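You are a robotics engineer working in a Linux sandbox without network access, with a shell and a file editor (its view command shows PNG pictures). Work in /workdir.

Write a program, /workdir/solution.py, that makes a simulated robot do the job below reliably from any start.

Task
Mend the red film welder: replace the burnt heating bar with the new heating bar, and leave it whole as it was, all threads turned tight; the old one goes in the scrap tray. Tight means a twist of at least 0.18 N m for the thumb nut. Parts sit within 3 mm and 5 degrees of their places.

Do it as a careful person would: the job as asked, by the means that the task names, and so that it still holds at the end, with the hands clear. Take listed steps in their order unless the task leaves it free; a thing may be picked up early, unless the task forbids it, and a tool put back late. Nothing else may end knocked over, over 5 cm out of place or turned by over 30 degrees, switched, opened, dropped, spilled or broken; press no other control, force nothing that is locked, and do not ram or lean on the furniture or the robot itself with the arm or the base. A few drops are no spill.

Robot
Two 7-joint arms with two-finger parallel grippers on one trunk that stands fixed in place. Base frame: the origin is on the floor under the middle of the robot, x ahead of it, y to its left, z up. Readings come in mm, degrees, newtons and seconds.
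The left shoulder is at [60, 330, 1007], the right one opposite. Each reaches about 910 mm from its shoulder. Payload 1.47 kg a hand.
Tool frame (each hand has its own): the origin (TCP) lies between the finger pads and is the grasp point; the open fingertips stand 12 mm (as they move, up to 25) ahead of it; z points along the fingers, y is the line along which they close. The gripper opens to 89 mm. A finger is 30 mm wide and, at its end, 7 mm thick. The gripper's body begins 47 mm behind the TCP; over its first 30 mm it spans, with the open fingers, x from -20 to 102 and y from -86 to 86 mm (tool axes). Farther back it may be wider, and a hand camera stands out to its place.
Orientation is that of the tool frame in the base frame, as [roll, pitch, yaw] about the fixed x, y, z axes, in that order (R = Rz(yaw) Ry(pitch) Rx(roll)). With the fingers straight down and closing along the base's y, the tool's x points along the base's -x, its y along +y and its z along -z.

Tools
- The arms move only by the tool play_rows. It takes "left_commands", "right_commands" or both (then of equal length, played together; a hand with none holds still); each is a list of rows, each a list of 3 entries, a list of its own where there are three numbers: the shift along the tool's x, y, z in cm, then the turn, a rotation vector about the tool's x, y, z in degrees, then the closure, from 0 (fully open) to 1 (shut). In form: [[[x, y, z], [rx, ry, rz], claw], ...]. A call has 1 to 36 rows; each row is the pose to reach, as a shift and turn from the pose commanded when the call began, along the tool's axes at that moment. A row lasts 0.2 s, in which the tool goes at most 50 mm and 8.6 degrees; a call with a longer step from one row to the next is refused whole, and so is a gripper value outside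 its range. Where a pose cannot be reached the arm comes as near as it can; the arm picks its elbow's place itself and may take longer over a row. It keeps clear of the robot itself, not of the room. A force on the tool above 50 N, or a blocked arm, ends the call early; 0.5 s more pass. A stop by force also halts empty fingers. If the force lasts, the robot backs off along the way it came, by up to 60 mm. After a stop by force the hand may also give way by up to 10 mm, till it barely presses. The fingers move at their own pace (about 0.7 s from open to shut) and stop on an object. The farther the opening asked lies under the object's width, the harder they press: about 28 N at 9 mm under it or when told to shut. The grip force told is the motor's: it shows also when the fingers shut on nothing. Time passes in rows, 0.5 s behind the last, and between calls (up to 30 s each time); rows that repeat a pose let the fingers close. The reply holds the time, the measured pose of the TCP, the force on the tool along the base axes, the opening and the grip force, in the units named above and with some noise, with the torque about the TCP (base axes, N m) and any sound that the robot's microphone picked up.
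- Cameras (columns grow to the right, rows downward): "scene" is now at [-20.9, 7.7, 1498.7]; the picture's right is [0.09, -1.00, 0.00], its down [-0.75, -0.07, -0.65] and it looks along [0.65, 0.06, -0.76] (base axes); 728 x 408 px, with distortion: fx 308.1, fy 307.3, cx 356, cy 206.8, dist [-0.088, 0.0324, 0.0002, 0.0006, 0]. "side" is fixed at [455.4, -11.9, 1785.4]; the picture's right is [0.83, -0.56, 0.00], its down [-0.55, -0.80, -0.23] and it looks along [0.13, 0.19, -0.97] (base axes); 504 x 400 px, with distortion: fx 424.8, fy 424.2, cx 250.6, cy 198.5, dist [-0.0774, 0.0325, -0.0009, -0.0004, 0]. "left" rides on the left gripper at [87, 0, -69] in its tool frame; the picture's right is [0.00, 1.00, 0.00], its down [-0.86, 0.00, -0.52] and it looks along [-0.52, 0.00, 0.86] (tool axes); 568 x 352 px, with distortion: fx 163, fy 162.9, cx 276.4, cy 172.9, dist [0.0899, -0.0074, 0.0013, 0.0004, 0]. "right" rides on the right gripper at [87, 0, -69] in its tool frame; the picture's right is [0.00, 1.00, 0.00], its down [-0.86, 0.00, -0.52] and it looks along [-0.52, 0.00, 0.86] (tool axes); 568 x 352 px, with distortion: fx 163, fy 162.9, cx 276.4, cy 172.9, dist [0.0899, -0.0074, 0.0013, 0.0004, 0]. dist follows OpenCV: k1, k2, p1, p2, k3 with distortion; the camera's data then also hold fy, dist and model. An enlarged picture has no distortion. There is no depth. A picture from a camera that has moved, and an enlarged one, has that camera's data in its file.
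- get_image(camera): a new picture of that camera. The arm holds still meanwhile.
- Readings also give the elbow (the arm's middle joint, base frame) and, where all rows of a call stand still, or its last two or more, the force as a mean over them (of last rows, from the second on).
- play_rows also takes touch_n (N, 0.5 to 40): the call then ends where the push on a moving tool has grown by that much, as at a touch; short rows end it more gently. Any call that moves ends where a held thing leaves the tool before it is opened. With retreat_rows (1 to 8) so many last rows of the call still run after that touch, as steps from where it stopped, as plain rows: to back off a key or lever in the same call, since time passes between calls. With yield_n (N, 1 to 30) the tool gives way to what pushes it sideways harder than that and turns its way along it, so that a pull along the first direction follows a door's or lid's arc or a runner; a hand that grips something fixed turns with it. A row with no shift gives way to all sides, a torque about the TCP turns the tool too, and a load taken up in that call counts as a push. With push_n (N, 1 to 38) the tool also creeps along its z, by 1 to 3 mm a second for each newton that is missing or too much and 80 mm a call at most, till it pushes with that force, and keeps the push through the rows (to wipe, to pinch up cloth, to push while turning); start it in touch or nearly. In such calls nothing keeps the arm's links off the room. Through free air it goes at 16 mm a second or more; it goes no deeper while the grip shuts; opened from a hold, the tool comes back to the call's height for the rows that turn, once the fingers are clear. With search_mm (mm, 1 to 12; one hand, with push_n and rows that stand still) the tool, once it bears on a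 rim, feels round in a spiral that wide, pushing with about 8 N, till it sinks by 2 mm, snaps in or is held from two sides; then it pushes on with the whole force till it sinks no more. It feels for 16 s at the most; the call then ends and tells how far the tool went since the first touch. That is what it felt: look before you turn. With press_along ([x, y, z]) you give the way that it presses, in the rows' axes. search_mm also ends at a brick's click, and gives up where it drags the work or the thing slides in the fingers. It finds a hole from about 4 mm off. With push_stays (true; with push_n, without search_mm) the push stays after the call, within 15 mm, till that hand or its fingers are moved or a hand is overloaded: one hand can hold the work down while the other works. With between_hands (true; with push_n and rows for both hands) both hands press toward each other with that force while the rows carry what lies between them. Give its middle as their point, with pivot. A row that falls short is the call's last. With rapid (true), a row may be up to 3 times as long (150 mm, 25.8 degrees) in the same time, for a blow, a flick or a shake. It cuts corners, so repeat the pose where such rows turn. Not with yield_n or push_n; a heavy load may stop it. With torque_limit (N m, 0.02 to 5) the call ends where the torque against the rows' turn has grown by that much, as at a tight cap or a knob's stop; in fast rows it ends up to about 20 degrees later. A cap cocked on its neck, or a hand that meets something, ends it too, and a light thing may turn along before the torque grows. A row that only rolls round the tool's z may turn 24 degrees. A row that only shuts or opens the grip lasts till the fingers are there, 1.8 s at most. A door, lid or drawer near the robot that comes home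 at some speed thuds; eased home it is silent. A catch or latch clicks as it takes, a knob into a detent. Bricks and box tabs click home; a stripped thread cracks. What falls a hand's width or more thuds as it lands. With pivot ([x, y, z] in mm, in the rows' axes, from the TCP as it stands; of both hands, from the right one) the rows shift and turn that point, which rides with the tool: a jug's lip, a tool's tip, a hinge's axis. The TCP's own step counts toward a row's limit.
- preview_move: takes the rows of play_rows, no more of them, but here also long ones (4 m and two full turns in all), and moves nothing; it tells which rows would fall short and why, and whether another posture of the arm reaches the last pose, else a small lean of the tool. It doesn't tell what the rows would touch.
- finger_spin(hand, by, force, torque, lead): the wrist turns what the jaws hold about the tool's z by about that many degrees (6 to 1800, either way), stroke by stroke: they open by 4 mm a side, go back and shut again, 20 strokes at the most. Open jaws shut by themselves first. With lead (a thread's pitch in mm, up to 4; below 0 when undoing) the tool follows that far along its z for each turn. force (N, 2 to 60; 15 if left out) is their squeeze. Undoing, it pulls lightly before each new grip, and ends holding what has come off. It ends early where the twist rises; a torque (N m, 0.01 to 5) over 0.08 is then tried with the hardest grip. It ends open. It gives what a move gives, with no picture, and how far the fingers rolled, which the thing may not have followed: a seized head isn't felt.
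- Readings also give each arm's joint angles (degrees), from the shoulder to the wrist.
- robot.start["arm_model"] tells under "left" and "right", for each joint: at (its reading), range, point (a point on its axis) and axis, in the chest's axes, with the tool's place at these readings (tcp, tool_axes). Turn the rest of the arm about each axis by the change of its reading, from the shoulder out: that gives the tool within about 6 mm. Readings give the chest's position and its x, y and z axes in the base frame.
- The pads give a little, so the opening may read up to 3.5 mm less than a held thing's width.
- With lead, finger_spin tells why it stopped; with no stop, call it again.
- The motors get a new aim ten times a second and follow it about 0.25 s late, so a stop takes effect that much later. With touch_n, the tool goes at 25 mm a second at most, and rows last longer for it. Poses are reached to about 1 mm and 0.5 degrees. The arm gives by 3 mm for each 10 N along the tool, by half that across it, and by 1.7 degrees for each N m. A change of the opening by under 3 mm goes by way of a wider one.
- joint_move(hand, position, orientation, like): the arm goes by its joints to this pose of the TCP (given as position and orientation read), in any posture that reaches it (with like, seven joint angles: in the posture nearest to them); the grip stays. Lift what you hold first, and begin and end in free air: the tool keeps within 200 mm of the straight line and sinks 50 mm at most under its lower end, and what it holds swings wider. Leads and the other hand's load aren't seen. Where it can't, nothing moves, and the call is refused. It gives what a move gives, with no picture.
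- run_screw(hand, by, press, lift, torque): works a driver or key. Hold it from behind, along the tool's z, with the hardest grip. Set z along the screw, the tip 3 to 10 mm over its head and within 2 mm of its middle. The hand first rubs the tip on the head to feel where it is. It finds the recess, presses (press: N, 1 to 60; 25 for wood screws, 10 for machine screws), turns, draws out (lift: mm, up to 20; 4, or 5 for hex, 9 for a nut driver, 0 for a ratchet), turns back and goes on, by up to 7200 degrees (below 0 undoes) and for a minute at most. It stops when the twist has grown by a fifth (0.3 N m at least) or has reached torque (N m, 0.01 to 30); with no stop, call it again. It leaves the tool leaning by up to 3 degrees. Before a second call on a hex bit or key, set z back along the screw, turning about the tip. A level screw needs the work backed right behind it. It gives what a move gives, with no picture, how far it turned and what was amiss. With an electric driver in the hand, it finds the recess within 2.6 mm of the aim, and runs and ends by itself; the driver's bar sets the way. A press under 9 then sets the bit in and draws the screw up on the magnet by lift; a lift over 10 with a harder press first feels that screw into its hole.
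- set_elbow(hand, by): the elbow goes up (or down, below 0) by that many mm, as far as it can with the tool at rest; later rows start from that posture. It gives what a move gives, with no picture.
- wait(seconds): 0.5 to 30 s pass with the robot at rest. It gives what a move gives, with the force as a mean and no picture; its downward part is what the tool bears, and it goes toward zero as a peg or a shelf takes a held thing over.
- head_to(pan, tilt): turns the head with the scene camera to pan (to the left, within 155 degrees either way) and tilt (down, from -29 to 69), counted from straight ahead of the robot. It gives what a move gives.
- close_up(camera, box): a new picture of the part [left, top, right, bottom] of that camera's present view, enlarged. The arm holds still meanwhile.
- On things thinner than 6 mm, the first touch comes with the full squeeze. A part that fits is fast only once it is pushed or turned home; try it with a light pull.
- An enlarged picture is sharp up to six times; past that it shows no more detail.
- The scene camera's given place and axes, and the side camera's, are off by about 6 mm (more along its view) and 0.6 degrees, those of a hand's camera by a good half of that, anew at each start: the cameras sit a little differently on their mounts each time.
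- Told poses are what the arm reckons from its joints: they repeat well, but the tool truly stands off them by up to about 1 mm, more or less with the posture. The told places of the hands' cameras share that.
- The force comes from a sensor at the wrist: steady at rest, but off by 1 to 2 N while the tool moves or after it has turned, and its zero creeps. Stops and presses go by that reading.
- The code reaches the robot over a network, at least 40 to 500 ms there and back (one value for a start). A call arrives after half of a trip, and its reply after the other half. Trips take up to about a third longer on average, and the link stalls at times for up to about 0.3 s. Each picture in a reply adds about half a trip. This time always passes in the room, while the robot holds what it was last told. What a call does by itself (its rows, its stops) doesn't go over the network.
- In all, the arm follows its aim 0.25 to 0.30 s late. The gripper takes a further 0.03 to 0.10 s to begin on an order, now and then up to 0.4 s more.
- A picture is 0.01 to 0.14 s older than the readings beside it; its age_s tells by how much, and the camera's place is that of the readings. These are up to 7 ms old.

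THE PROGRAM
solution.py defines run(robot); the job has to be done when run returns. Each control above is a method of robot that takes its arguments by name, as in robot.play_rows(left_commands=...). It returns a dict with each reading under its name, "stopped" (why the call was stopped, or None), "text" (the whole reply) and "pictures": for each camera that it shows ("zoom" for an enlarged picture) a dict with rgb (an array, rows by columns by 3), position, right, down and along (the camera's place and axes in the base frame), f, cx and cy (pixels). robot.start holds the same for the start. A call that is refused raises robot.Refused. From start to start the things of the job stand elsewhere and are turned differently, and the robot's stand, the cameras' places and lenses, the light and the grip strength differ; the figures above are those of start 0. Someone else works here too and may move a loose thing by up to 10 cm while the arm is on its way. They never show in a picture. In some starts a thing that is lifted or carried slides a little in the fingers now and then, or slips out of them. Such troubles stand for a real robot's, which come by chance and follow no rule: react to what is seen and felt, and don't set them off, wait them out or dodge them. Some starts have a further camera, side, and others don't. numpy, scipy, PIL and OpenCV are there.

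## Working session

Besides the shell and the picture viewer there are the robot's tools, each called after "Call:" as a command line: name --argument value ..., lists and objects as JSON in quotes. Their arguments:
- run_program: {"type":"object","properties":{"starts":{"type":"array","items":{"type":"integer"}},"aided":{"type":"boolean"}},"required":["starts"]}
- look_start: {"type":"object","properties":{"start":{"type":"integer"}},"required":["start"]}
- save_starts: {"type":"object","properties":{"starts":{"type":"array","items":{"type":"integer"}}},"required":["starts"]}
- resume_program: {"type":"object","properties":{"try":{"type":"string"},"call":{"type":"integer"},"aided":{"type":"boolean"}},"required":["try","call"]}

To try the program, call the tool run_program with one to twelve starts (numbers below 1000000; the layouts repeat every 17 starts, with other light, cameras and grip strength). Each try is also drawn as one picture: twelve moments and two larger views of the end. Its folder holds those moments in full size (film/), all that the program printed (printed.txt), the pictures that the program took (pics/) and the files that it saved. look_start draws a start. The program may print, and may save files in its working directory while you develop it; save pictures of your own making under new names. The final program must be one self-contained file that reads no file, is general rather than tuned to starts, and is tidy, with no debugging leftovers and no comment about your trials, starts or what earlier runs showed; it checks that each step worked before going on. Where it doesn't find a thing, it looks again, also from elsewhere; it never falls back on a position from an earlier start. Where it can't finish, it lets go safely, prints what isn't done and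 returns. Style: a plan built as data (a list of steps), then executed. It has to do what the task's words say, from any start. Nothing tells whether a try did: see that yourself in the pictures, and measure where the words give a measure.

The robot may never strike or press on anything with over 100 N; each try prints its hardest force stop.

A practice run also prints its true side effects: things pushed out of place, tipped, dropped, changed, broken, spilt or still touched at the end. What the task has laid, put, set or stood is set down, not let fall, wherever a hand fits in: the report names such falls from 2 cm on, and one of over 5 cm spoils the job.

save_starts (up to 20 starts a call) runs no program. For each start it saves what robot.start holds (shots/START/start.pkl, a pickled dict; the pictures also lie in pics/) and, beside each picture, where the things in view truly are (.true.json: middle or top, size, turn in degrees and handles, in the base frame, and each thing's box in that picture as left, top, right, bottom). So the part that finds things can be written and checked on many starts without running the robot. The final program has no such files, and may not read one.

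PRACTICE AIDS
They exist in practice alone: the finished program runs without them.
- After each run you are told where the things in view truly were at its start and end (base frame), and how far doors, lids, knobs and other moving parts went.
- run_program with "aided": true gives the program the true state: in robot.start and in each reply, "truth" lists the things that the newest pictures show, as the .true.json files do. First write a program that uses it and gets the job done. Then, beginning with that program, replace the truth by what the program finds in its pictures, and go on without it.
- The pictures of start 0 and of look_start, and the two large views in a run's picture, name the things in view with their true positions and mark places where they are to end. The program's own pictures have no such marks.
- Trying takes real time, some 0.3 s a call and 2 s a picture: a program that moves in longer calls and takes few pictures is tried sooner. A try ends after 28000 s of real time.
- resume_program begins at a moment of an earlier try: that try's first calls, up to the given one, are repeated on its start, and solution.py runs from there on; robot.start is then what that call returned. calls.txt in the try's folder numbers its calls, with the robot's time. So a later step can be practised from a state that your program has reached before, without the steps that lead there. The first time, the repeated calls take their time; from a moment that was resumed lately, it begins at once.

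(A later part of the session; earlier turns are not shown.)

```bash
cd /workdir; cat dev/p5_job.py
```

```text
# ---------------------------------------------------------------- the work

SURE = 0.6
PITCH = 1.0
THREAD_TURN = 2200.0
SNUG_TWIST, TIGHT_TWISTS = 0.16, (0.34, 0.26)
CALIBRATION_LOOKS = [(-110, (0, 0, 55)), (-60, (85, 50, 75)), (0, (0, 0, 55)), (0, (60, -70, 120)),
                     (60, (90, -30, 65)), (110, (0, 0, 55))]


def found(fit):
    return fit.support > SURE and fit.seen > 0.7


class Job:
    """The steps of the repair and the skills they are made of."""

    def __init__(self, robot):
        self.robot, self.bench = robot, Bench()
        self.hands = [Hand(robot, 'left'), Hand(robot, 'right')]
        self.scene_welder = None

    # Moving.

    def check_hold(self, hand):
        part = hand.held
        if part and hand.gap < part.size[1] - 6:
            part.fit, part.lies, hand.held = hand.hold.on(hand.frame), 'lost', None
            raise Trouble(f'the {part.name} slipped out of the fingers')

    def shift(self, hand, *waypoints, **options):
        """A move that nothing should stop."""
        stopped = hand.move(*waypoints, **options)
        self.check_hold(hand)
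        if stopped:
            raise Trouble(f'the {hand.name} hand was stopped: {stopped}')

    def feel(self, hand, pose, step, force=3.0):
        """A move that ends at a touch. Tells whether there was one."""
        stopped = hand.move(pose, step=step, touch_n=force)
        self.check_hold(hand)
        return bool(stopped)

    def go(self, hand, pose, gap=None):
        """Through free air to a pose, with the other hand out of the way."""
        for other in self.hands:
            if other is not hand and flat_distance(other.aim, other.rest) > 30:
                self.travel(other, other.rest, None)
        self.travel(hand, pose, gap)

    def travel(self, hand, pose, gap):
        gap = hand.opening if gap is None or hand.held else gap
        way = hand.route(pose, self.bench.boxes(), TRAVEL_HEIGHT, max(gap, hand.gap))
        pace = {} if hand.held else dict(step=65.0, turn=16.0, rapid=True)
        self.shift(hand, *way, gap=gap, rest=1, **pace)

    def go_to_see(self, hand, points, wish, gap=None):
        gap = hand.gap if gap is None or hand.held else gap
        self.go(hand, self.bench.viewpoint(hand, points, wish, gap, 10 if hand.calibrated else 18), gap)

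    # Finding things from afar.

    def draw_back(self):
        """Bring both hands in toward the robot, clear of the bench and of the head camera's view."""
        for hand in self.hands:
            near = at_height(hand.aim, max(hand.aim[2], hand.rest[2]))
            near[0] = min(near[0], hand.rest[0])
            self.shift(hand, near, hand.rest, gap=FULL_GAP, step=65.0, turn=16.0, rapid=True)

    def scene_close_up(self, whole, points):
        return View(self.robot.close_up(camera='scene', box=whole.box_round(points))['pictures']['zoom'])

    def scene_view(self):
        """The head camera's picture with the welder in it; the head is turned until that is so."""
        pan, tilt = self.hands[0].reply['head pan, tilt']
        for aside in (0, 30, -30, 60, -60, 100, -100):
            if aside:
                self.robot.head_to(pan=float(np.clip(pan + aside, -150, 150)), tilt=tilt)
            whole = View(self.robot.get_image(camera='scene')['pictures']['scene'])
            ahead = whole.position + unit(bearing(whole.axes[:, 2])) * 700
            welder = find_welder(whole, ahead, 650)
            if welder.support > 0.45 and welder.seen > 0.9:
                return whole, welder
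        raise Trouble('the welder is nowhere to be seen')

    def survey(self):
        bench = self.bench
        self.draw_back()
        whole, welder = self.scene_view()
        view = self.scene_close_up(whole, block(1000, 460, BOARD_TOP, 900).on(find_board(whole, welder.position)).corners())
        welder, board = find_welder(view, welder.position, 60, welder.yaw), find_board(view, welder.position)
        tray = find_tray(view, board.position, 450)
        if min(welder.support, board.support, tray.support) < 0.45:
            raise Trouble('welder, board and tray are not all to be seen')
        bench.set_welder(welder)
        bench.board, bench.tray, self.scene_welder = board, tray, welder
        bar = self.search_scene(whole, bench.new_bar, RAIL_TOP)
        bench.new_bar.fit = level(bar.position, welder.yaw + wrap(bar.yaw - welder.yaw, 180), bar.position[2])
        rails = find_rails(view, bar)
        bench.rails = rails if rails.support > 0.15 else None

    def leave_out_known(self, view, part):
        bench = self.bench
        known = [other.box.on(other.fit) for other in bench.parts if other is not part and other.lies != 'lost' and other.fit]
        for box in bench.welder_boxes() + known:
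            view.hide(box.corners())
        return view

    def search_scene(self, whole, part, floor):
        """Look for a part all over the board with the head camera."""
        bench, top = self.bench, floor + part.size[2]
        view = self.leave_out_known(self.scene_close_up(whole, BOARD.on(bench.board).corners()), part)
        view.keep(BOARD.on(bench.board).corners(0.98) + UP * (top - BOARD_TOP))
        view.hide(TRAY.on(bench.tray).corners(1.05))
        fits = []
        for rough in search_part(view, part, bench.board.position, 440, top)[:2]:
            close = self.scene_close_up(whole, block(380, 380, floor, top).on(level(rough.position, 0)).corners())
            fits += search_part(self.leave_out_known(close, part), part, rough.position, 70, top)[:1]
        if not any(fit.support > 0.5 for fit in fits):
            raise Trouble(f'the {part.name} is nowhere to be seen')
        return max(fits, key=lambda fit: fit.support)

    # Finding things closely, with a hand's camera.

    def sight(self, hand, mark, guess, within, past_load=False):
        view = hand.look(mark.rim(guess.position, within + mark.outline.radius - mark.radius + 3))
        if past_load and hand.held:
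            view.hide(hand.held.box.on(hand.hold.on(hand.frame)).corners())
        return view, mark.find(view, guess, within)

    def look_from_above(self, hand, place, height=190.0):
        wish = pose_with([55, 0, height], place, hand.azimuth(place))
        self.go(hand, self.bench.viewpoint(hand, np.array([place]), wish, hand.gap, 35), None if hand.held else FULL_GAP)
        return hand.look()

    def refind_welder(self, hand):
        bench = self.bench
        for along in (40, 120, -20):
            view = self.look_from_above(hand, bench.welder.place([along, 0, BED_TOP]), 170)
            welder = find_welder(view, bench.welder.position, 150, bench.welder.yaw)
            if welder.support > 0.5:
                return bench.set_welder(welder)
        raise Trouble('the welder is not where it was')

    def locate_welder(self, hand, nuts, wish, gap=None):
        """Find the welder by the tops of these nuts' studs, from about the wished pose."""
        bench = self.bench
        for within in (5, 14, 14):
            marks = [bench.stud_mark(nut) for nut in nuts]
            self.go_to_see(hand, np.vstack([mark.rim(bench.welder.place(at), 5) for mark, at in marks]), wish, gap)
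            sights = [self.sight(hand, mark, Fit(bench.welder.place(at), bench.welder.axes), within, True) for mark, at in marks]
            if all(found(fit) for _, fit in sights):
                welder, miss = fit_sightings([(at, view, fit.position) for (_, at), (view, fit) in zip(marks, sights)],
                                             bench.welder, np.array([20, 20, 0, 0, 0, 5 if len(nuts) > 1 else 0]))
                if miss < 0.8:
                    bench.set_welder(welder)
                    for nut, (_, fit) in zip(nuts, sights):
                        if nut.lies == 'welder':
                            nut.fit = Fit(nut.fit.position, fit.axes)
                    return
            if within > 5:
                before = bench.welder
                self.refind_welder(hand)
                wish = np.append(bench.welder.place(before.local(wish[:3])), wish[3:])
        raise Trouble('the studs cannot be made out')

    def measure(self, hand, part, guess, within, freedom):
        """A part's place from close-ups of its holes, or None."""
        sights = [self.sight(hand, part.mark, hole.on(guess), within) for hole in part.holes]
        if not all(found(fit) for _, fit in sights):
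            return None
        start = Fit(guess.position, sights[0][1].axes) if part.is_nut else guess
        fit, _ = fit_sightings([(hole.position, view, seen.position) for hole, (view, seen) in zip(part.holes, sights)], start, freedom)
        fit = fit_outline([view for view, _ in sights], part.outline, fit, np.minimum(freedom, 2), (0.8, 0.5))
        return fit if fit.support > SURE else None

    def measure_held(self, hand):
        """See where the part now lies in the fingers."""
        part = hand.held
        freedom = np.array([5, 5, 1, 0, 0, 10] if part.is_nut else [8, 0.5, 1, 0, 3, 0.5])
        for within in (6, 25):
            fit = self.measure(hand, part, hand.hold.on(hand.frame), within, freedom)
            if fit:
                hand.hold = fit.within(hand.frame)
                return True
        return False

    def hole_rims(self, part, fit, more=3.0):
        return np.vstack([part.mark.rim(hole.on(fit).position, more) for hole in part.holes])

    def locate_part(self, hand, part, wish, gap):
        """Find a loose part from about the wished pose. Tells whether it lies where it was thought to."""
        self.go_to_see(hand, self.hole_rims(part, part.fit), wish, gap)
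        fit = self.measure(hand, part, part.fit, 12, np.array([15, 15, 0.3, 0, 0, 10]))
        if fit:
            part.fit = fit
        else:
            self.refind_part(hand, part)
        return bool(fit)

    def refind_part(self, hand, part):
        """Look for a part round its last place."""
        top = part.fit.position[2] if part.lies == 'bench' else BOARD_TOP + part.size[2]
        view = self.leave_out_known(self.look_from_above(hand, FLAT * part.fit.position + UP * top), part)
        fits = search_part(view, part, part.fit.position, 150, top)
        if not fits or fits[0].support < 0.5:
            raise Trouble(f'the {part.name} is not to be seen')
        part.fit = level(fits[0].position, part.fit.yaw + wrap(fits[0].yaw - part.fit.yaw, 180), top)
        part.lies = 'bench'

    def calibrate(self, hand, part):
        """Learn how a hand's camera sits, by looking from all round at the welder's studs or at a part's holes."""
        bench = self.bench
        if part.lies == 'welder':
            self.refind_welder(hand)
            marks, frame = [bench.stud_mark(nut) for nut in bench.nuts], bench.welder
            marks = [(mark, Fit(at, np.eye(3))) for mark, at in marks]
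        else:
            self.refind_part(hand, part)
            marks, frame = [(part.mark, hole) for hole in part.holes], part.fit
        main, at = min(marks, key=lambda pair: flat_distance(pair[1].on(frame).position, hand.shoulder))
        looks = sorted(CALIBRATION_LOOKS, key=lambda look: look[0] * hand.side)
        sightings, misses = [], []
        for turn, spot in looks:
            place = at.on(frame).position
            self.go_to_see(hand, main.rim(place, 8), pose_with(spot, place, hand.azimuth(place) + turn), 70.0)
            for mark, hole in marks:
                if hand.sees(hand.pose[None], mark.rim(hole.on(frame).position, 3), hand.gap)[0]:
                    view, fit = self.sight(hand, mark, hole.on(frame), 8 if len(sightings) > 4 else 20)
                    sightings += [(hole.position, view, fit.position)] * found(fit)
            if sightings:
                hand.camera_fix, frame, misses = solve_camera(sightings, frame)
        good = sum(miss < 0.5 for miss in misses)
        if good < 5 or good < len(misses) - 2:
            hand.camera_fix = np.zeros(6)
            raise Trouble(f'the pictures of the {hand.name} camera do not agree')
        hand.calibrated = True
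        if part.lies == 'welder':
            self.correct_survey(level(frame.position, frame.yaw))
        else:
            part.fit = level(frame.position, frame.yaw, part.fit.position[2])

    def correct_survey(self, welder):
        """The head camera is off by about the same for all that it saw."""
        bench, seen = self.bench, self.scene_welder
        bench.set_welder(welder)
        if seen and flat_distance(welder.position, seen.position) < 40:
            for fit in filter(None, (bench.board, bench.tray, bench.rails, bench.new_bar.fit)):
                fit.position = fit.position + FLAT * (welder.position - seen.position)
        self.scene_welder = None

    # Taking and setting down.

    def take(self, hand, part, pose, gap):
        """Go down round a part and shut the fingers on it."""
        self.go(hand, raised(pose, HOVER), gap)
        if self.feel(hand, raised(pose, 1.5), 5, 6.0):
            self.shift(hand, raised(pose, HOVER))
            raise Trouble(f'the fingers met something beside the {part.name}')
        hand.settle(pose)
        hand.set_gap(0)
        if abs(hand.gap - part.size[1] + 1) > 3.5:
            hand.set_gap(gap)
            self.shift(hand, raised(pose, HOVER))
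            raise Trouble(f'the fingers did not get the {part.name}')

    def pick(self, hand, part, hold):
        """Lift a part. Tells False where it had moved, so that the grasp has to be planned anew."""
        bench, gap = self.bench, part.size[1] + 16
        if not hand.calibrated:
            self.calibrate(hand, part)
            return False
        wish = raised(bench.choose(hand, part, hold, bench.pick_options(part))[1], HOVER)
        if part.lies == 'welder':
            self.locate_welder(hand, bench.nuts, wish, 60.0)
        elif not self.locate_part(hand, part, wish, 60.0):
            return False
        cost, pose, _ = bench.choose(hand, part, hold, bench.pick_options(part))
        if not np.isfinite(cost):
            return False
        self.take(hand, part, pose, gap)
        self.lift(hand, part, hold)
        return True

    def lift(self, hand, part, hold):
        hand.held, hand.hold, part.lies = part, hold, 'hand'
        top = raised(hand.aim, HOVER)
        self.shift(hand, raised(top, -8), step=4)
        self.shift(hand, top)

    def lower(self, hand, pose):
        """Lower a held part to about the pose, until it bears. Tells how far above the pose that was."""
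        if not self.feel(hand, raised(pose, 4), 5, 5.0) and not self.feel(hand, raised(pose, -3), 0.8):
            self.feel(hand, raised(pose, -14), 1.2)
        return hand.pose[2] - pose[2]

    def release(self, hand, lies):
        part = hand.held
        part.fit, part.lies, hand.held = hand.hold.on(hand.frame), lies, None
        hand.set_gap(part.size[1] + 12)
        self.shift(hand, raised(hand.aim, HOVER), step=15)

    def set_down(self, hand, options, lies):
        """Set the held part down at the best of the places that options() gives."""
        bench, part, tried = self.bench, hand.held, []
        for _ in range(4):
            free = [option for option in options() if all(flat_distance(option[0].position, spot) > 30 for spot in tried)]
            cost, pose, target = bench.choose(hand, part, hand.hold, free)
            if not np.isfinite(cost):
                break
            self.go(hand, raised(pose, HOVER))
            if self.measure_held(hand):
                pose = hand.poses_for(hand.hold, [target])[0]
                self.shift(hand, raised(pose, HOVER - 10))
            if self.lower(hand, pose) < 4:
                self.release(hand, lies)
                part.fit = level(part.fit.position, part.fit.yaw, target.position[2])
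                return
            tried.append(target.position)
            self.shift(hand, raised(pose, HOVER))
        raise Trouble(f'there is nowhere to set the {part.name} down')

    def holder(self, part):
        return next((hand for hand in self.hands if hand.held is part), None)

    def fetch(self, part, targets, takers=None, **limits):
        """Get a part into a hand that can take it to one of the places that targets() gives."""
        bench, takers = self.bench, takers or self.hands
        for _ in range(8):
            if self.holder(part):
                return self.holder(part)
            if part.lies == 'lost':
                self.refind_part(min(self.hands, key=lambda hand: flat_distance(hand.shoulder, part.fit.position)), part)
            carry = bench.plan_fetch(part, self.hands, takers, targets(), **limits)
            if not carry.hand:
                raise Trouble(f'the {part.name} is out of reach')
            if self.pick(carry.hand, part, carry.hold) and carry.relay:
                self.set_down(carry.hand, lambda: [(carry.target, 0.0)] + bench.free_options(part, self.hands, 30), 'bench')
        raise Trouble(f'the {part.name} could not be picked up')

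    # The nuts.

    def turning_pose(self, nut, axis, lean, heading, top):
        """The pose at which a point of the tool lies on a nut's stud at this height."""
        return pose_with(axis, FLAT * self.bench.seat(nut).position + UP * top, heading, lean)

    def stroke(self, hand, nut, axis, lean, by, pace, press=0.0, **options):
        """Turn the held nut about its stud, following the thread. Returns the angle turned and what stopped it."""
        first, top = hand.aim[3], frame_of(hand.aim).place(axis)[2]
        pace, turns = min(pace, 8.3) if lean else pace, [0.0]
        while turns[-1] < abs(by):
            left = abs(by) - turns[-1]
            turns.append(turns[-1] + min(pace, 5.0 * len(turns), left, max(5.0, 0.6 * left)))
        stopped = hand.play([self.turning_pose(nut, axis, lean, first + turn, top - press + turn * PITCH / 360)
                             for turn in np.sign(by) * np.array(turns[1:])], **options)
        turned = hand.aim[3] - first
        nut.fit = level(nut.fit.position, nut.fit.yaw + turned,
                        np.clip(nut.fit.position[2] + turned * PITCH / 360, nut.seat[2], nut.seat[2] + 6))
        if stopped and 'torque' not in stopped:
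            hand.set_gap(NUT_GAP)
            raise Trouble(f'turning the {nut.name} was stopped: {stopped}')
        return abs(turned), stopped

    def regrip(self, hand, nut, axis, lean, heading):
        """Open, swing back round the nut to a heading, and shut again."""
        headings = np.linspace(hand.aim[3], heading, 2 + int(abs(heading - hand.aim[3]) / (8.3 if lean else 23.5)))[1:]
        poses = [self.turning_pose(nut, axis, lean, at, nut.fit.position[2]) for at in headings]
        stopped = hand.play([hand.aim] + poses + [poses[-1]] * 2, [NUT_GAP] * (len(poses) + 2) + [0.0])
        if stopped or abs(hand.gap - nut.size[1] + 1) > 3.5:
            hand.set_gap(NUT_GAP)
            raise Trouble(f'the fingers lost the {nut.name}')

    @staticmethod
    def on_flats(nut, heading, way):
        """The first heading from this one on, going this way, at which the fingers meet the nut's flats."""
        return heading + way * ((way * (nut.fit.yaw + 15 - heading)) % 30)

    def holds_fast(self, hand):
        """Pull lightly: a nut on its thread holds the hand back."""
        start, height = hand.aim.copy(), hand.pose[2]
        self.shift(hand, raised(start, 1.6), step=0.8, rest=2)
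        fast = hand.pose[2] - height < 0.9
        if fast:
            self.shift(hand, start)
        return fast

    def grip_on_stud(self, nut, way):
        """Take hold of a nut that sits on its stud, at the start of a stroke that goes this way."""
        bench = self.bench
        hand, lean, low, high = bench.plan_strokes(nut, self.hands)
        if not hand.calibrated:
            self.calibrate(hand, nut)
            hand, lean, low, high = bench.plan_strokes(nut, [hand])
        axis = nut.hold(15, 0, lean).position
        start = low if way > 0 else high
        wish = self.turning_pose(nut, axis, lean, start + 15 * way, nut.fit.position[2] + HOVER)
        self.locate_welder(hand, [nut], wish, 60.0)
        self.take(hand, nut, self.turning_pose(nut, axis, lean, self.on_flats(nut, start, way), nut.fit.position[2]), 42.0)
        return hand, axis, lean, low, high

    def unscrew(self, nut):
        hand, axis, lean, low, high = self.grip_on_stud(nut, 1)
        first, total = hand.aim[3], (nut.fit.position[2] - nut.seat[2]) * 360 / PITCH
        while total < 2.5 * THREAD_TURN:
            total += self.stroke(hand, nut, axis, lean, 30 * ((high - first) // 30), 23.5)[0]
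            if total > THREAD_TURN and not self.holds_fast(hand):
                return self.lift(hand, nut, nut.hold(15, 0, lean))
            self.regrip(hand, nut, axis, lean, first)
        hand.set_gap(NUT_GAP)
        raise Trouble(f'the {nut.name} does not come off')

    def slip_on_stud(self, hand, nut, lean, heading):
        """Lower the held nut over its stud, to where the thread begins."""
        bench, resting = self.bench, STUD_TOP + nut.size[2]
        for attempt in range(10):
            if attempt % 5 == 0:
                self.locate_welder(hand, [nut], self.turning_pose(nut, hand.hold.position, lean, heading, resting + 16))
                if not self.measure_held(hand):
                    raise Trouble(f'the {nut.name} cannot be made out in the fingers')
            above = self.turning_pose(nut, hand.hold.position, lean, heading, resting + 2.5)
            above[:3] += unit(heading + 90 * attempt) * 0.8 * bool(attempt % 5)
            if attempt % 5 == 0:
                self.go(hand, raised(above, 14))
            self.shift(hand, above, step=6, rest=1)
            hand.settle(above)
            self.feel(hand, raised(above, -10), 0.7)
            if hand.pose[2] < above[2] - 5.5:
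                nut.fit, nut.lies, hand.held = hand.hold.on(hand.frame), 'welder', None
                nut.fit = level(bench.seat(nut).position, nut.fit.yaw, nut.seat[2] + 6)
                hand.aim = hand.pose.copy()
                return hand.hold.position
            self.shift(hand, raised(above, 14 * (attempt % 5 == 4)), step=6)
        raise Trouble(f'the {nut.name} does not go over its stud')

    def tighten(self, hand, nut, axis, lean, low, high):
        """Turn a nut slowly against its seat. Tells whether it stood up to the twist."""
        for twist in TIGHT_TWISTS:
            hand.set_gap(NUT_GAP + 6)
            _, fit = self.sight(hand, NUT_MARK, nut.fit, 3)
            if fit.support > SURE:
                nut.fit = level(nut.fit.position, fit.yaw, nut.fit.position[2])
            self.regrip(hand, nut, axis, lean, self.on_flats(nut, np.clip(hand.aim[3], low + 80, high), -1))
            if self.stroke(hand, nut, axis, lean, -45, 3.0, torque_limit=twist)[1]:
                return True
        return False

    def run_down(self, hand, nut, axis, lean, low, high):
        total = 0.0
        while total < 1.8 * THREAD_TURN:
            turned, stopped = self.stroke(hand, nut, axis, lean, -30 * ((hand.aim[3] - low) // 30), 12.0,
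                                          0.7 * (total < 900), torque_limit=SNUG_TWIST)
            total += turned
            axis = nut.hold(15, 0, lean).position
            if stopped and self.tighten(hand, nut, axis, lean, low, high):
                return total
            self.regrip(hand, nut, axis, lean, self.on_flats(nut, high, -1))
        hand.set_gap(NUT_GAP)
        raise Trouble(f'the {nut.name} does not get tight')

    # The steps.

    def prepare(self):
        bench = self.bench
        hand = bench.plan_strokes(bench.outer_nut, self.hands)[0]
        self.calibrate(hand, bench.outer_nut)
        bench.keep_room(self.hands)

    def take_off_nut(self, nut):
        if nut.lies == 'welder':
            self.unscrew(nut)
        self.lay_aside(nut)

    def lay_aside(self, part):
        bench = self.bench
        if part.lies == 'bench':
            return
        hand = self.fetch(part, lambda: bench.parking_options(part, self.hands))
        self.set_down(hand, lambda: bench.parking_options(part, [hand]), 'bench')

    def scrap(self, part):
        bench = self.bench
        hand = self.fetch(part, lambda: bench.tray_options(part))
        for _ in range(3):
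            view = self.look_from_above(hand, bench.tray.place([0, 0, TRAY_RIM]), 130)
            view.hide(part.box.on(hand.hold.on(hand.frame)).corners())
            tray = find_tray(view, bench.tray.position, 140)
            moved = flat_distance(tray.position, bench.tray.position)
            if tray.support > 0.6:
                bench.tray = tray
                if moved < 20:
                    return self.set_down(hand, lambda: bench.tray_options(part), 'tray')
        raise Trouble('the scrap tray is not to be seen')

    def fit_on_studs(self, part):
        bench = self.bench
        hand = self.fetch(part, lambda: bench.seat_options(part))
        clear = STUD_TOP + part.size[2] - part.seat[2]

        def seated():
            cost, pose, _ = bench.choose(hand, part, hand.hold, bench.seat_options(part))
            if not np.isfinite(cost):
                self.lay_aside(part)
                raise Trouble(f'the {part.name} has to be taken hold of anew')
            return pose

        for _ in range(3):
            self.locate_welder(hand, bench.nuts, raised(seated(), clear + 18))
            if not self.measure_held(hand):
                raise Trouble(f'the {part.name} cannot be made out in the fingers')
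            pose = seated()
            self.go(hand, raised(pose, clear + 16))
            self.shift(hand, raised(pose, clear + 2.5), step=6, rest=1)
            hand.settle(raised(pose, clear + 2.5))
            before = hand.hold
            if not self.feel(hand, raised(pose, clear - 7), 0.8) and self.measure_held(hand) and hand.hold.within(before).tilt < 1.5:
                if self.lower(hand, pose) < 2.5:
                    self.release(hand, 'welder')
                    part.fit = Fit(bench.seat(part).position, part.fit.axes)
                    return
            self.shift(hand, raised(pose, clear + 18), step=5)
        raise Trouble(f'the {part.name} does not go over the studs')

    def screw_on(self, nut):
        bench = self.bench
        if nut.lies == 'welder':
            hand, axis, lean, low, high = self.grip_on_stud(nut, -1)
        else:
            hand, lean, low, high = bench.plan_strokes(nut, [self.holder(nut)] if self.holder(nut) else self.hands)
            self.fetch(nut, lambda: [(level(bench.seat(nut).position, high - 20, nut.seat[2]), 0.0)], [hand], leans=(lean,))
            axis = self.slip_on_stud(hand, nut, lean, high - 5)
        self.run_down(hand, nut, axis, lean, low, high)
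        hand.set_gap(NUT_GAP + 6)
        self.shift(hand, raised(hand.aim, HOVER), step=15)

    def clear_hands(self):
        for hand in self.hands:
            if flat_distance(hand.aim, hand.rest) > 30:
                self.travel(hand, hand.rest, None)

    def recover(self):
        """After a trouble: bring an empty hand up out of the work."""
        for hand in self.hands:
            if hand.aim[2] < TRAVEL_HEIGHT:
                if not hand.held and hand.opening < 20:
                    hand.set_gap(NUT_GAP)
                hand.move(at_height(hand.aim, TRAVEL_HEIGHT), step=10)


def run(robot):
    job = Job(robot)
    bench = job.bench
    plan = [
        ('look over the bench', job.survey, ()),
        ('look closely at the welder', job.prepare, ()),
        ('take off the outer thumb nut', job.take_off_nut, (bench.outer_nut,)),
        ('take off the thumb nut at the hinge', job.take_off_nut, (bench.inner_nut,)),
        ('lay the bar cover aside', job.lay_aside, (bench.cover,)),
        ('put the burnt heating bar in the scrap tray', job.scrap, (bench.old_bar,)),
        ('fit the new heating bar', job.fit_on_studs, (bench.new_bar,)),
        ('fit the bar cover', job.fit_on_studs, (bench.cover,)),
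        ('screw on the thumb nut at the hinge', job.screw_on, (bench.inner_nut,)),
        ('screw on the outer thumb nut', job.screw_on, (bench.outer_nut,)),
        ('take the hands clear', job.clear_hands, ()),
    ]
    for number, (name, step, parts) in enumerate(plan):
        for _ in range(4):
            try:
                step(*parts)
                break
            except Trouble as trouble:
                print(f'{name}: {trouble}')
                job.recover()
        else:
            print('Not done: ' + '; '.join(name for name, _, _ in plan[number:]))
            return
    print('The welder is mended.')
```

```bash
cd /workdir; cat dev/p9_debug.py dev/mock.py dev/lib.py dev/util.py
```

```text
# ================================================================ development aids
import pickle, time, traceback, sys
LOG, TEXT, CLOCK = [], [], [0.0]
np.set_printoptions(precision=2, suppress=True, linewidth=200)
def say(*a):
    TEXT.append('%7.1f ' % CLOCK[0] + ' '.join(str(x) for x in a))
def brief(x):
    if isinstance(x, Fit): return 'Fit(%s y%.1f t%.1f s%.2f/%.2f)' % (x.position, x.yaw, x.tilt, x.support, x.seen)
    if isinstance(x, Carry): return 'Carry(%.0f %s hold %s to %s %s)' % (x.cost, brief(x.hand), brief(x.hold), brief(x.target), 'RELAY' * x.relay)
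    if isinstance(x, list) and x and isinstance(x[0], tuple) and len(x) > 5: return 'options'
    if isinstance(x, (Part, Hand)): return x.name
    if isinstance(x, (tuple, list)): return '[' + ', '.join(brief(y) for y in x[:5]) + ']'
    if isinstance(x, (float, np.floating)): return '%.2f' % x
    if isinstance(x, np.ndarray) and x.size > 8: return '...'
    if isinstance(x, (View, Mark, Outline, Box)) or callable(x): return '.'
    return str(x)
def packed(v):
    p = {k: x for k, x in v.picture.items() if k != 'rgb'}
    return dict(p=p, png=cv2.imencode('.png', v.rgb)[1], free=cv2.imencode('.png', v.free)[1], position=v.position, axes=v.axes, hand=getattr(v, 'dbg', None))
def plain(x):
    if isinstance(x, Fit): return ('fit', x.position, x.axes, x.support, x.seen)
    if isinstance(x, View): return packed(x)
    if isinstance(x, Mark): return [k for k, v in globals().items() if v is x][0]
    if isinstance(x, (Part, Hand)): return x.name
    if isinstance(x, (list, tuple)): return [plain(y) for y in x]
    return None if callable(x) or isinstance(x, (Job, Bench)) else x
DEPTH = [0]
def traced(f, name, keep=False, enter=False):
    def g(*a, **k):
        args = [x for x in a if not isinstance(x, (Job, Bench))]
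        if enter: say('  ' * DEPTH[0] + '>', name, brief(args))
        DEPTH[0] += 1; t0 = time.process_time()
        try:
            r = f(*a, **k)
        except Trouble as e:
            say('  ' * (DEPTH[0] - 1) + '!', name, e); raise
        finally:
            DEPTH[0] -= 1
        dt = time.process_time() - t0
        if keep: LOG.append((name, CLOCK[0], plain(args), plain(r)))
        if not enter or r is not None: say('  ' * DEPTH[0] + ('#%d' % (len(LOG) - 1) if keep else '<'), name, '' if enter else brief(args), '->', brief(r), 'cpu %.1f' % dt if dt > 1 else '')
        return r
    return g
_look = Hand.look
def look(self, *a):
    v = _look(self, *a); v.dbg = (self.name, self.pose.copy(), self.gap, self.camera_fix.copy(), plain(self.held), plain(self.hold)); return v
Hand.look = look
Mark.find = traced(Mark.find, 'find', True)
for n in ('find_welder', 'find_tray', 'find_board', 'find_rails', 'search_part'):
    globals()[n] = traced(globals()[n], n, True)
_solve = solve_camera
def solve_camera(s, g):
    r = _solve(s, g); say('      camera', r[0], brief(r[1]), r[2]); return r
_sightings = fit_sightings
def fit_sightings(*a):
    r = _sightings(*a); say('      sightings', brief(r)); return r
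for n in ('plan_strokes', 'plan_fetch'):
    setattr(Bench, n, traced(getattr(Bench, n), n))
for n, f in list(vars(Job).items()):
    if callable(f) and not isinstance(f, staticmethod) and n not in ('__init__', 'check_hold', 'shift', 'travel', 'go', 'holder', 'other', 'turning_pose', 'hole_rims', 'sight', 'leave_out_known', 'scene_close_up', 'go_to_see', 'feel', 'regrip', 'stroke'):
        setattr(Job, n, traced(f, n, enter=True))
class Spy:
    def __init__(self, robot): self.r = robot; self.start = robot.start; self.Refused = robot.Refused; self.n = 0; self.truth = {}
    def __getattr__(self, name):
        def call(**k):
            r = getattr(self.r, name)(**k); self.n += 1
            CLOCK[0] = r.get('t', CLOCK[0])
            if name == 'play_rows':
                h = 'left' if 'left_commands' in k else 'right'; o = r[h + '_orientation']
                extra = r['text'].split('head pan')[1].split('\n', 1)[1:] if 'head pan' in r['text'] else ''
                extra = ' '.join(x for x in (extra[0].split('\n') if extra else []) if x.strip() and 'truth' not in x and not x.startswith('stopped'))[:200]
                say('  ' * DEPTH[0] + 'c%d %s n%d' % (self.n, h[0], len(k[h + '_commands'])), {a: b for a, b in k.items() if 'commands' not in a and a != 'rapid'} or '', r[h + '_position'], o, 'g%.1f/%.0f' % (r[h + '_finger_gap'], r[h + '_grip_force']),
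                    'F', r.get(h + '_mean force', r[h + '_contact_force']), 'T', r[h + '_ft_torque'], 'STOP ' + r['stopped'][:70] if r['stopped'] else '', extra)
            for t in r.get('truth', []):
                if 'centre' in t:
                    key = t['name'] + (str(round(t['centre'][1] / 90)) if 'nut' in t['name'] else ''); now = (t['centre'], t.get('yaw'), t.get('tilt'), t.get('now'))
                    if self.truth.get(key) != now: self.truth[key] = now; say('          truth', t['name'], *now[:3])
            return r
        return call
_route = Hand.route
def route(self, goal, *a):
    try: return _route(self, goal, *a)
    except Trouble:
        P = np.array([self.aim, goal, at_height(self.aim, max(866, self.aim[2])), at_height(goal, max(866, goal[2]))]); say('route', P.tolist(), self.spare_reach(P), self.clearance(P, a[0])); raise
Hand.route = route
_run = run
def run(robot):
    try:
        _run(Spy(robot))
    except Exception:
        print(traceback.format_exc()[-900:]); say(traceback.format_exc())
    print('t=%.0f' % CLOCK[0])
    open('trace.txt', 'w').write('\n'.join(TEXT)); pickle.dump(LOG, open('log.pkl', 'wb'))
"""Logic test without physics or pictures. usage: mock.py layout[:seed] ..."""
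from dev.lib import *
load('p0_head','p1_hand','p2_vision','p3_parts','p4_bench','p5_job')
BOARDS={2:([690,135],-92),3:([690,90],-89),4:([770,-75],-89),11:([697,140],-89),16:([695,30],-90)}
TRAYS={2:([590,400],-92),9:([706,-370],-133),11:([625,190],-89)}
SET=[]
class World:
    def __init__(s,n,seed):
        T=truth_of(n);L=lambda k:level(T[k]['centre'],T[k]['yaw'])
        s.board=L('welder repair board') if 'welder repair board' in T else level(*BOARDS[n])
        s.tray=L('scrap tray') if 'scrap tray' in T else level(*TRAYS[n])
        s.welder=L('bar cover');nb=L('new heating bar')
        if seed:
            r=np.random.default_rng(seed);G=level(s.board.position+r.uniform(-1,1,3)*[30,90,0],s.board.yaw+r.uniform(-8,8));B=s.board
            s.tray,s.welder,nb,s.board=[f.within(B).on(G) for f in (s.tray,s.welder,nb,B)]
        s.rails=level(nb.position-88*unit(nb.yaw+90),nb.yaw+90)
        b=Bench();s.parts={p.name:Fit(s.welder.place(p.seat),s.welder.axes) for p in b.parts};s.size={p.name:p.size for p in b.parts}
        s.parts[b.new_bar.name]=level(nb.position,nb.yaw,758);s.thread={b.inner_nut.name:0.0,b.outer_nut.name:0.0}
        SET.append((b.new_bar.name,s.parts[b.new_bar.name]));s.start=pickle.load(open(f'shots/{n}/start.pkl','rb'));s.t=0;s.Refused=Exception
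        s.pose={h:np.array([*s.start[h+'_position'],-180*d,0,0.]) for h,d in (('left',1),('right',-1))};s.gap={'left':88.8,'right':88.8};s.held={}
        s.eye={h:Fit(np.array(s.start['pictures'][h]['position']),View(s.start['pictures'][h]).axes).within(frame_of(s.pose[h])) for h in s.pose}
    def reply(s,stopped=None):
        r={'stopped':stopped,'t':round(s.t,1),'text':'','head pan, tilt':[0,45]}
        for h,d in (('left',1),('right',-1)):
            p=s.pose[h];r.update({h+'_position':p[:3].round(2).tolist(),h+'_orientation':Rotation.from_matrix(axes_of(p)).as_euler('xyz',degrees=True).round(2).tolist(),h+'_contact_force':[0,0,0],h+'_ft_torque':[0,0,0],h+'_finger_gap':s.gap[h],h+'_grip_force':0,
              h+'_joint angles':[0]*6+[d*(p[3]-bearing(p[:3]-[60,330*d,0]))]})
        return r
    def pic(s,c):
        p=dict(s.start['pictures'][c]);s.t+=0.4
        if c in s.pose: e=s.eye[c].on(frame_of(s.pose[c]));p.update(position=e.position,right=e.axes[:,0],down=e.axes[:,1],along=e.axes[:,2])
        return p
    def get_image(s,camera): return {**s.reply(),'pictures':{camera:s.pic(camera)}}
    def close_up(s,camera,box): return {'pictures':{'zoom':s.pic(camera)}}
    def wait(s,seconds): return s.reply()
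    def floor(s,name,f):
        w=s.welder.local(f.position)
        if abs(w[1])<5 and abs(w[0])<110: return 806 if 'nut' in name else 792 if 'cover' in name else 784
        if TRAY.on(s.tray).distance(f.position*FLAT+UP*750)<0: return 744
        if RAILS[0].on(s.rails).distance(s.rails.place([0,-55,745])*0+f.position*FLAT+UP*745)<100 and abs(s.rails.local(f.position)[1])<45 and 'nut' not in name: return 750
        return 740
    def play_rows(s,left_commands=None,right_commands=None,rapid=False,touch_n=None,torque_limit=None,**k):
        h='left' if left_commands else 'right';rows=left_commands or right_commands;F=frame_of(s.pose[h]);s.t+=0.9;assert len(rows)<=36
        for shift,turn,c in rows:
            f=F.moved(np.r_[np.array(shift)*10,turn]);old=s.pose[h];new=pose_from(f.position,f.axes,old[3]);s.t+=0.2
            d=f.within(frame_of(old));rv=Rotation.from_matrix(d.axes).as_rotvec(degrees=True)
            assert np.linalg.norm(d.position)<=(150 if rapid else 50) and np.linalg.norm(rv)<=(25.8 if rapid else 24 if np.linalg.norm(rv[:2])<0.1 else 8.6),(d.position,rv)
            if h in s.held:
                name,hold=s.held[h];g=hold.on(f)
                if name in s.thread:
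                    a=s.thread[name]+new[3]-old[3]
                    if a<-5 and torque_limit: return s.reply('the torque grew')
                    s.thread[name]=a
                    if a>2150 and new[3]>old[3]: del s.thread[name];s.pose[h]=new;continue
                    s.parts[name]=level(s.parts[name].position,g.yaw,814+np.clip(a,0,2160)/360);new[2]=min(new[2],old[2]+0.1);s.pose[h]=new
                    s.held[h]=name,s.parts[name].within(frame_of(new))
                else:
                    if touch_n and g.position[2]-s.size[name][2]<s.floor(name,g)-0.3 and new[2]<old[2]:
                        if s.floor(name,g)==806: s.thread[name]=2140.
                        return s.reply('changed by as much as was asked')
                    s.parts[name]=g
            s.pose[h]=new;want=89*(1-c)
            if abs(want-s.gap[h])>1 and not(h in s.held and want<s.gap[h]): s.t+=0.4
            if h in s.held and want>s.gap[h]: n=s.held.pop(h)[0];SET.append((n,s.parts[n]))
            if h not in s.held:
                s.gap[h]=want
                near=[(np.linalg.norm(p.place([np.clip(p.local(f.place([0,0,20]))[0],-60,60)*('nut' not in n),0,-4])-f.place([0,0,20])),n) for n,p in s.parts.items()]
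                if want<5 and min(near)[0]<12: n=min(near)[1];s.held[h]=n,s.parts[n].within(f);s.gap[h]=s.size[n][1]-1
        return s.reply()
def good(f): return Fit(f.position.copy(),f.axes,0.9,1.0)
def find_welder(*a): return good(W.welder)
def find_tray(*a): return good(W.tray)
def find_board(*a): return good(W.board)
def find_rails(*a): return good(W.rails)
def search_part(v,part,*a): return [good(W.parts[part.name])]
def fit_outline(v,o,f,*a): return good(f)
def mfind(self,view,guess,within):
    c=[Fit(W.welder.place([x,0,811]),np.eye(3)) for x in (-95,95)] if self is STUD_MARK else [h.on(W.parts[p.name]) for p in Bench().parts if p.mark is self for h in p.holes]
    f=min(c,key=lambda f:np.linalg.norm(f.position-guess.position));return good(f) if np.linalg.norm(f.position-guess.position)<within+3 else guess
Mark.find=mfind
load('p9_debug')
def packed(v): return None
for a in sys.argv[1:]:
    n,_,seed=a.partition(':');W=World(int(n),int(seed or 0));TEXT.clear();LOG.clear();t0=time.time();print('=====',a,end=' ')
    try: _run(Spy(W))
    except Exception: print(traceback.format_exc()[-1200:])
    open(f'/tmp/mock{n}.txt','w').write('\n'.join(TEXT))
    S=[l.split('-> [')[1].split(',')[:4] for l in TEXT if '< plan_strokes' in l]
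    print('   t=%.0f cpu %.0f'%(W.t,time.time()-t0),'relays',sum('RELAY' in l for l in TEXT),'cal',sum('> calibrate' in l for l in TEXT),[(x[0][0],int(x[1]),round(float(x[3][:-1].split(']')[0])-float(x[2]))) for x in S[-2:]])
    im=np.full((330,560,3),255,np.uint8);P=lambda p:np.round(np.stack([280-p[...,1]*0.4,390-p[...,0]*0.4],-1)).astype(np.int32)
    def dr(box,col): cv2.polylines(im,[cv2.convexHull(P(box.corners()))],True,col,1)
    dr(BOARD.on(W.board),(150,100,0));dr(TRAY.on(W.tray),(200,200,0))
    for b in (WELDER_BASE,WELDER_ARM): dr(b.on(W.welder),(255,0,0))
    for b in RAILS: dr(b.on(W.rails),(100,50,0))
    for y in (330,-330): cv2.circle(im,tuple(map(int,P(np.array([60,y])))),int(715*0.4),(0,160,0),1)
    for name,f in SET: dr(block(*W.size[name][:2],-1,0).on(f),(0,0,255) if 'cover' in name or 'nut' in name else (0,0,0) if 'burnt' in name else (255,0,255))
    SET.clear();cv2.putText(im,a,(5,20),0,0.6,(0,0,0));cv2.imwrite(f'/tmp/map_{a}.png',im[...,::-1])
import sys;sys.path.insert(0,'.')
from dev.util import *
import json,time
def load(*parts):
    g=sys._getframe(1).f_globals
    for p in parts: exec(compile(open(f'dev/{p}.py').read(),f'dev/{p}.py','exec'),g)
def truth_of(s):
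    T={}
    for f in glob.glob(f'shots/{s%17}/pics/*.true.json')+glob.glob(f'shots/{s%17+17}/pics/*.true.json'):
        for t in json.load(open(f))['things']:
            if 'centre' in t: T[t['name']]=t
    return T
import pickle,numpy as np,cv2,glob,sys
from PIL import Image,ImageDraw
np.set_printoptions(precision=2,suppress=True,linewidth=220)
def sheet(ims,cols,out='v/a.png',w=None,labels=None):
    ims=[Image.fromarray(np.clip(i,0,255).astype(np.uint8)).convert('RGB') for i in ims]
    if w: ims=[i.resize((w,int(i.height*w/i.width)),Image.LANCZOS) for i in ims]
    W=max(i.width for i in ims);H=max(i.height for i in ims)
    S=Image.new('RGB',(W*cols,H*((len(ims)+cols-1)//cols)))
    for k,i in enumerate(ims):
        if labels: ImageDraw.Draw(i).text((2,2),str(labels[k]),fill=(0,255,0))
        S.paste(i,(k%cols*W,k//cols*H))
    S.save(out)
```

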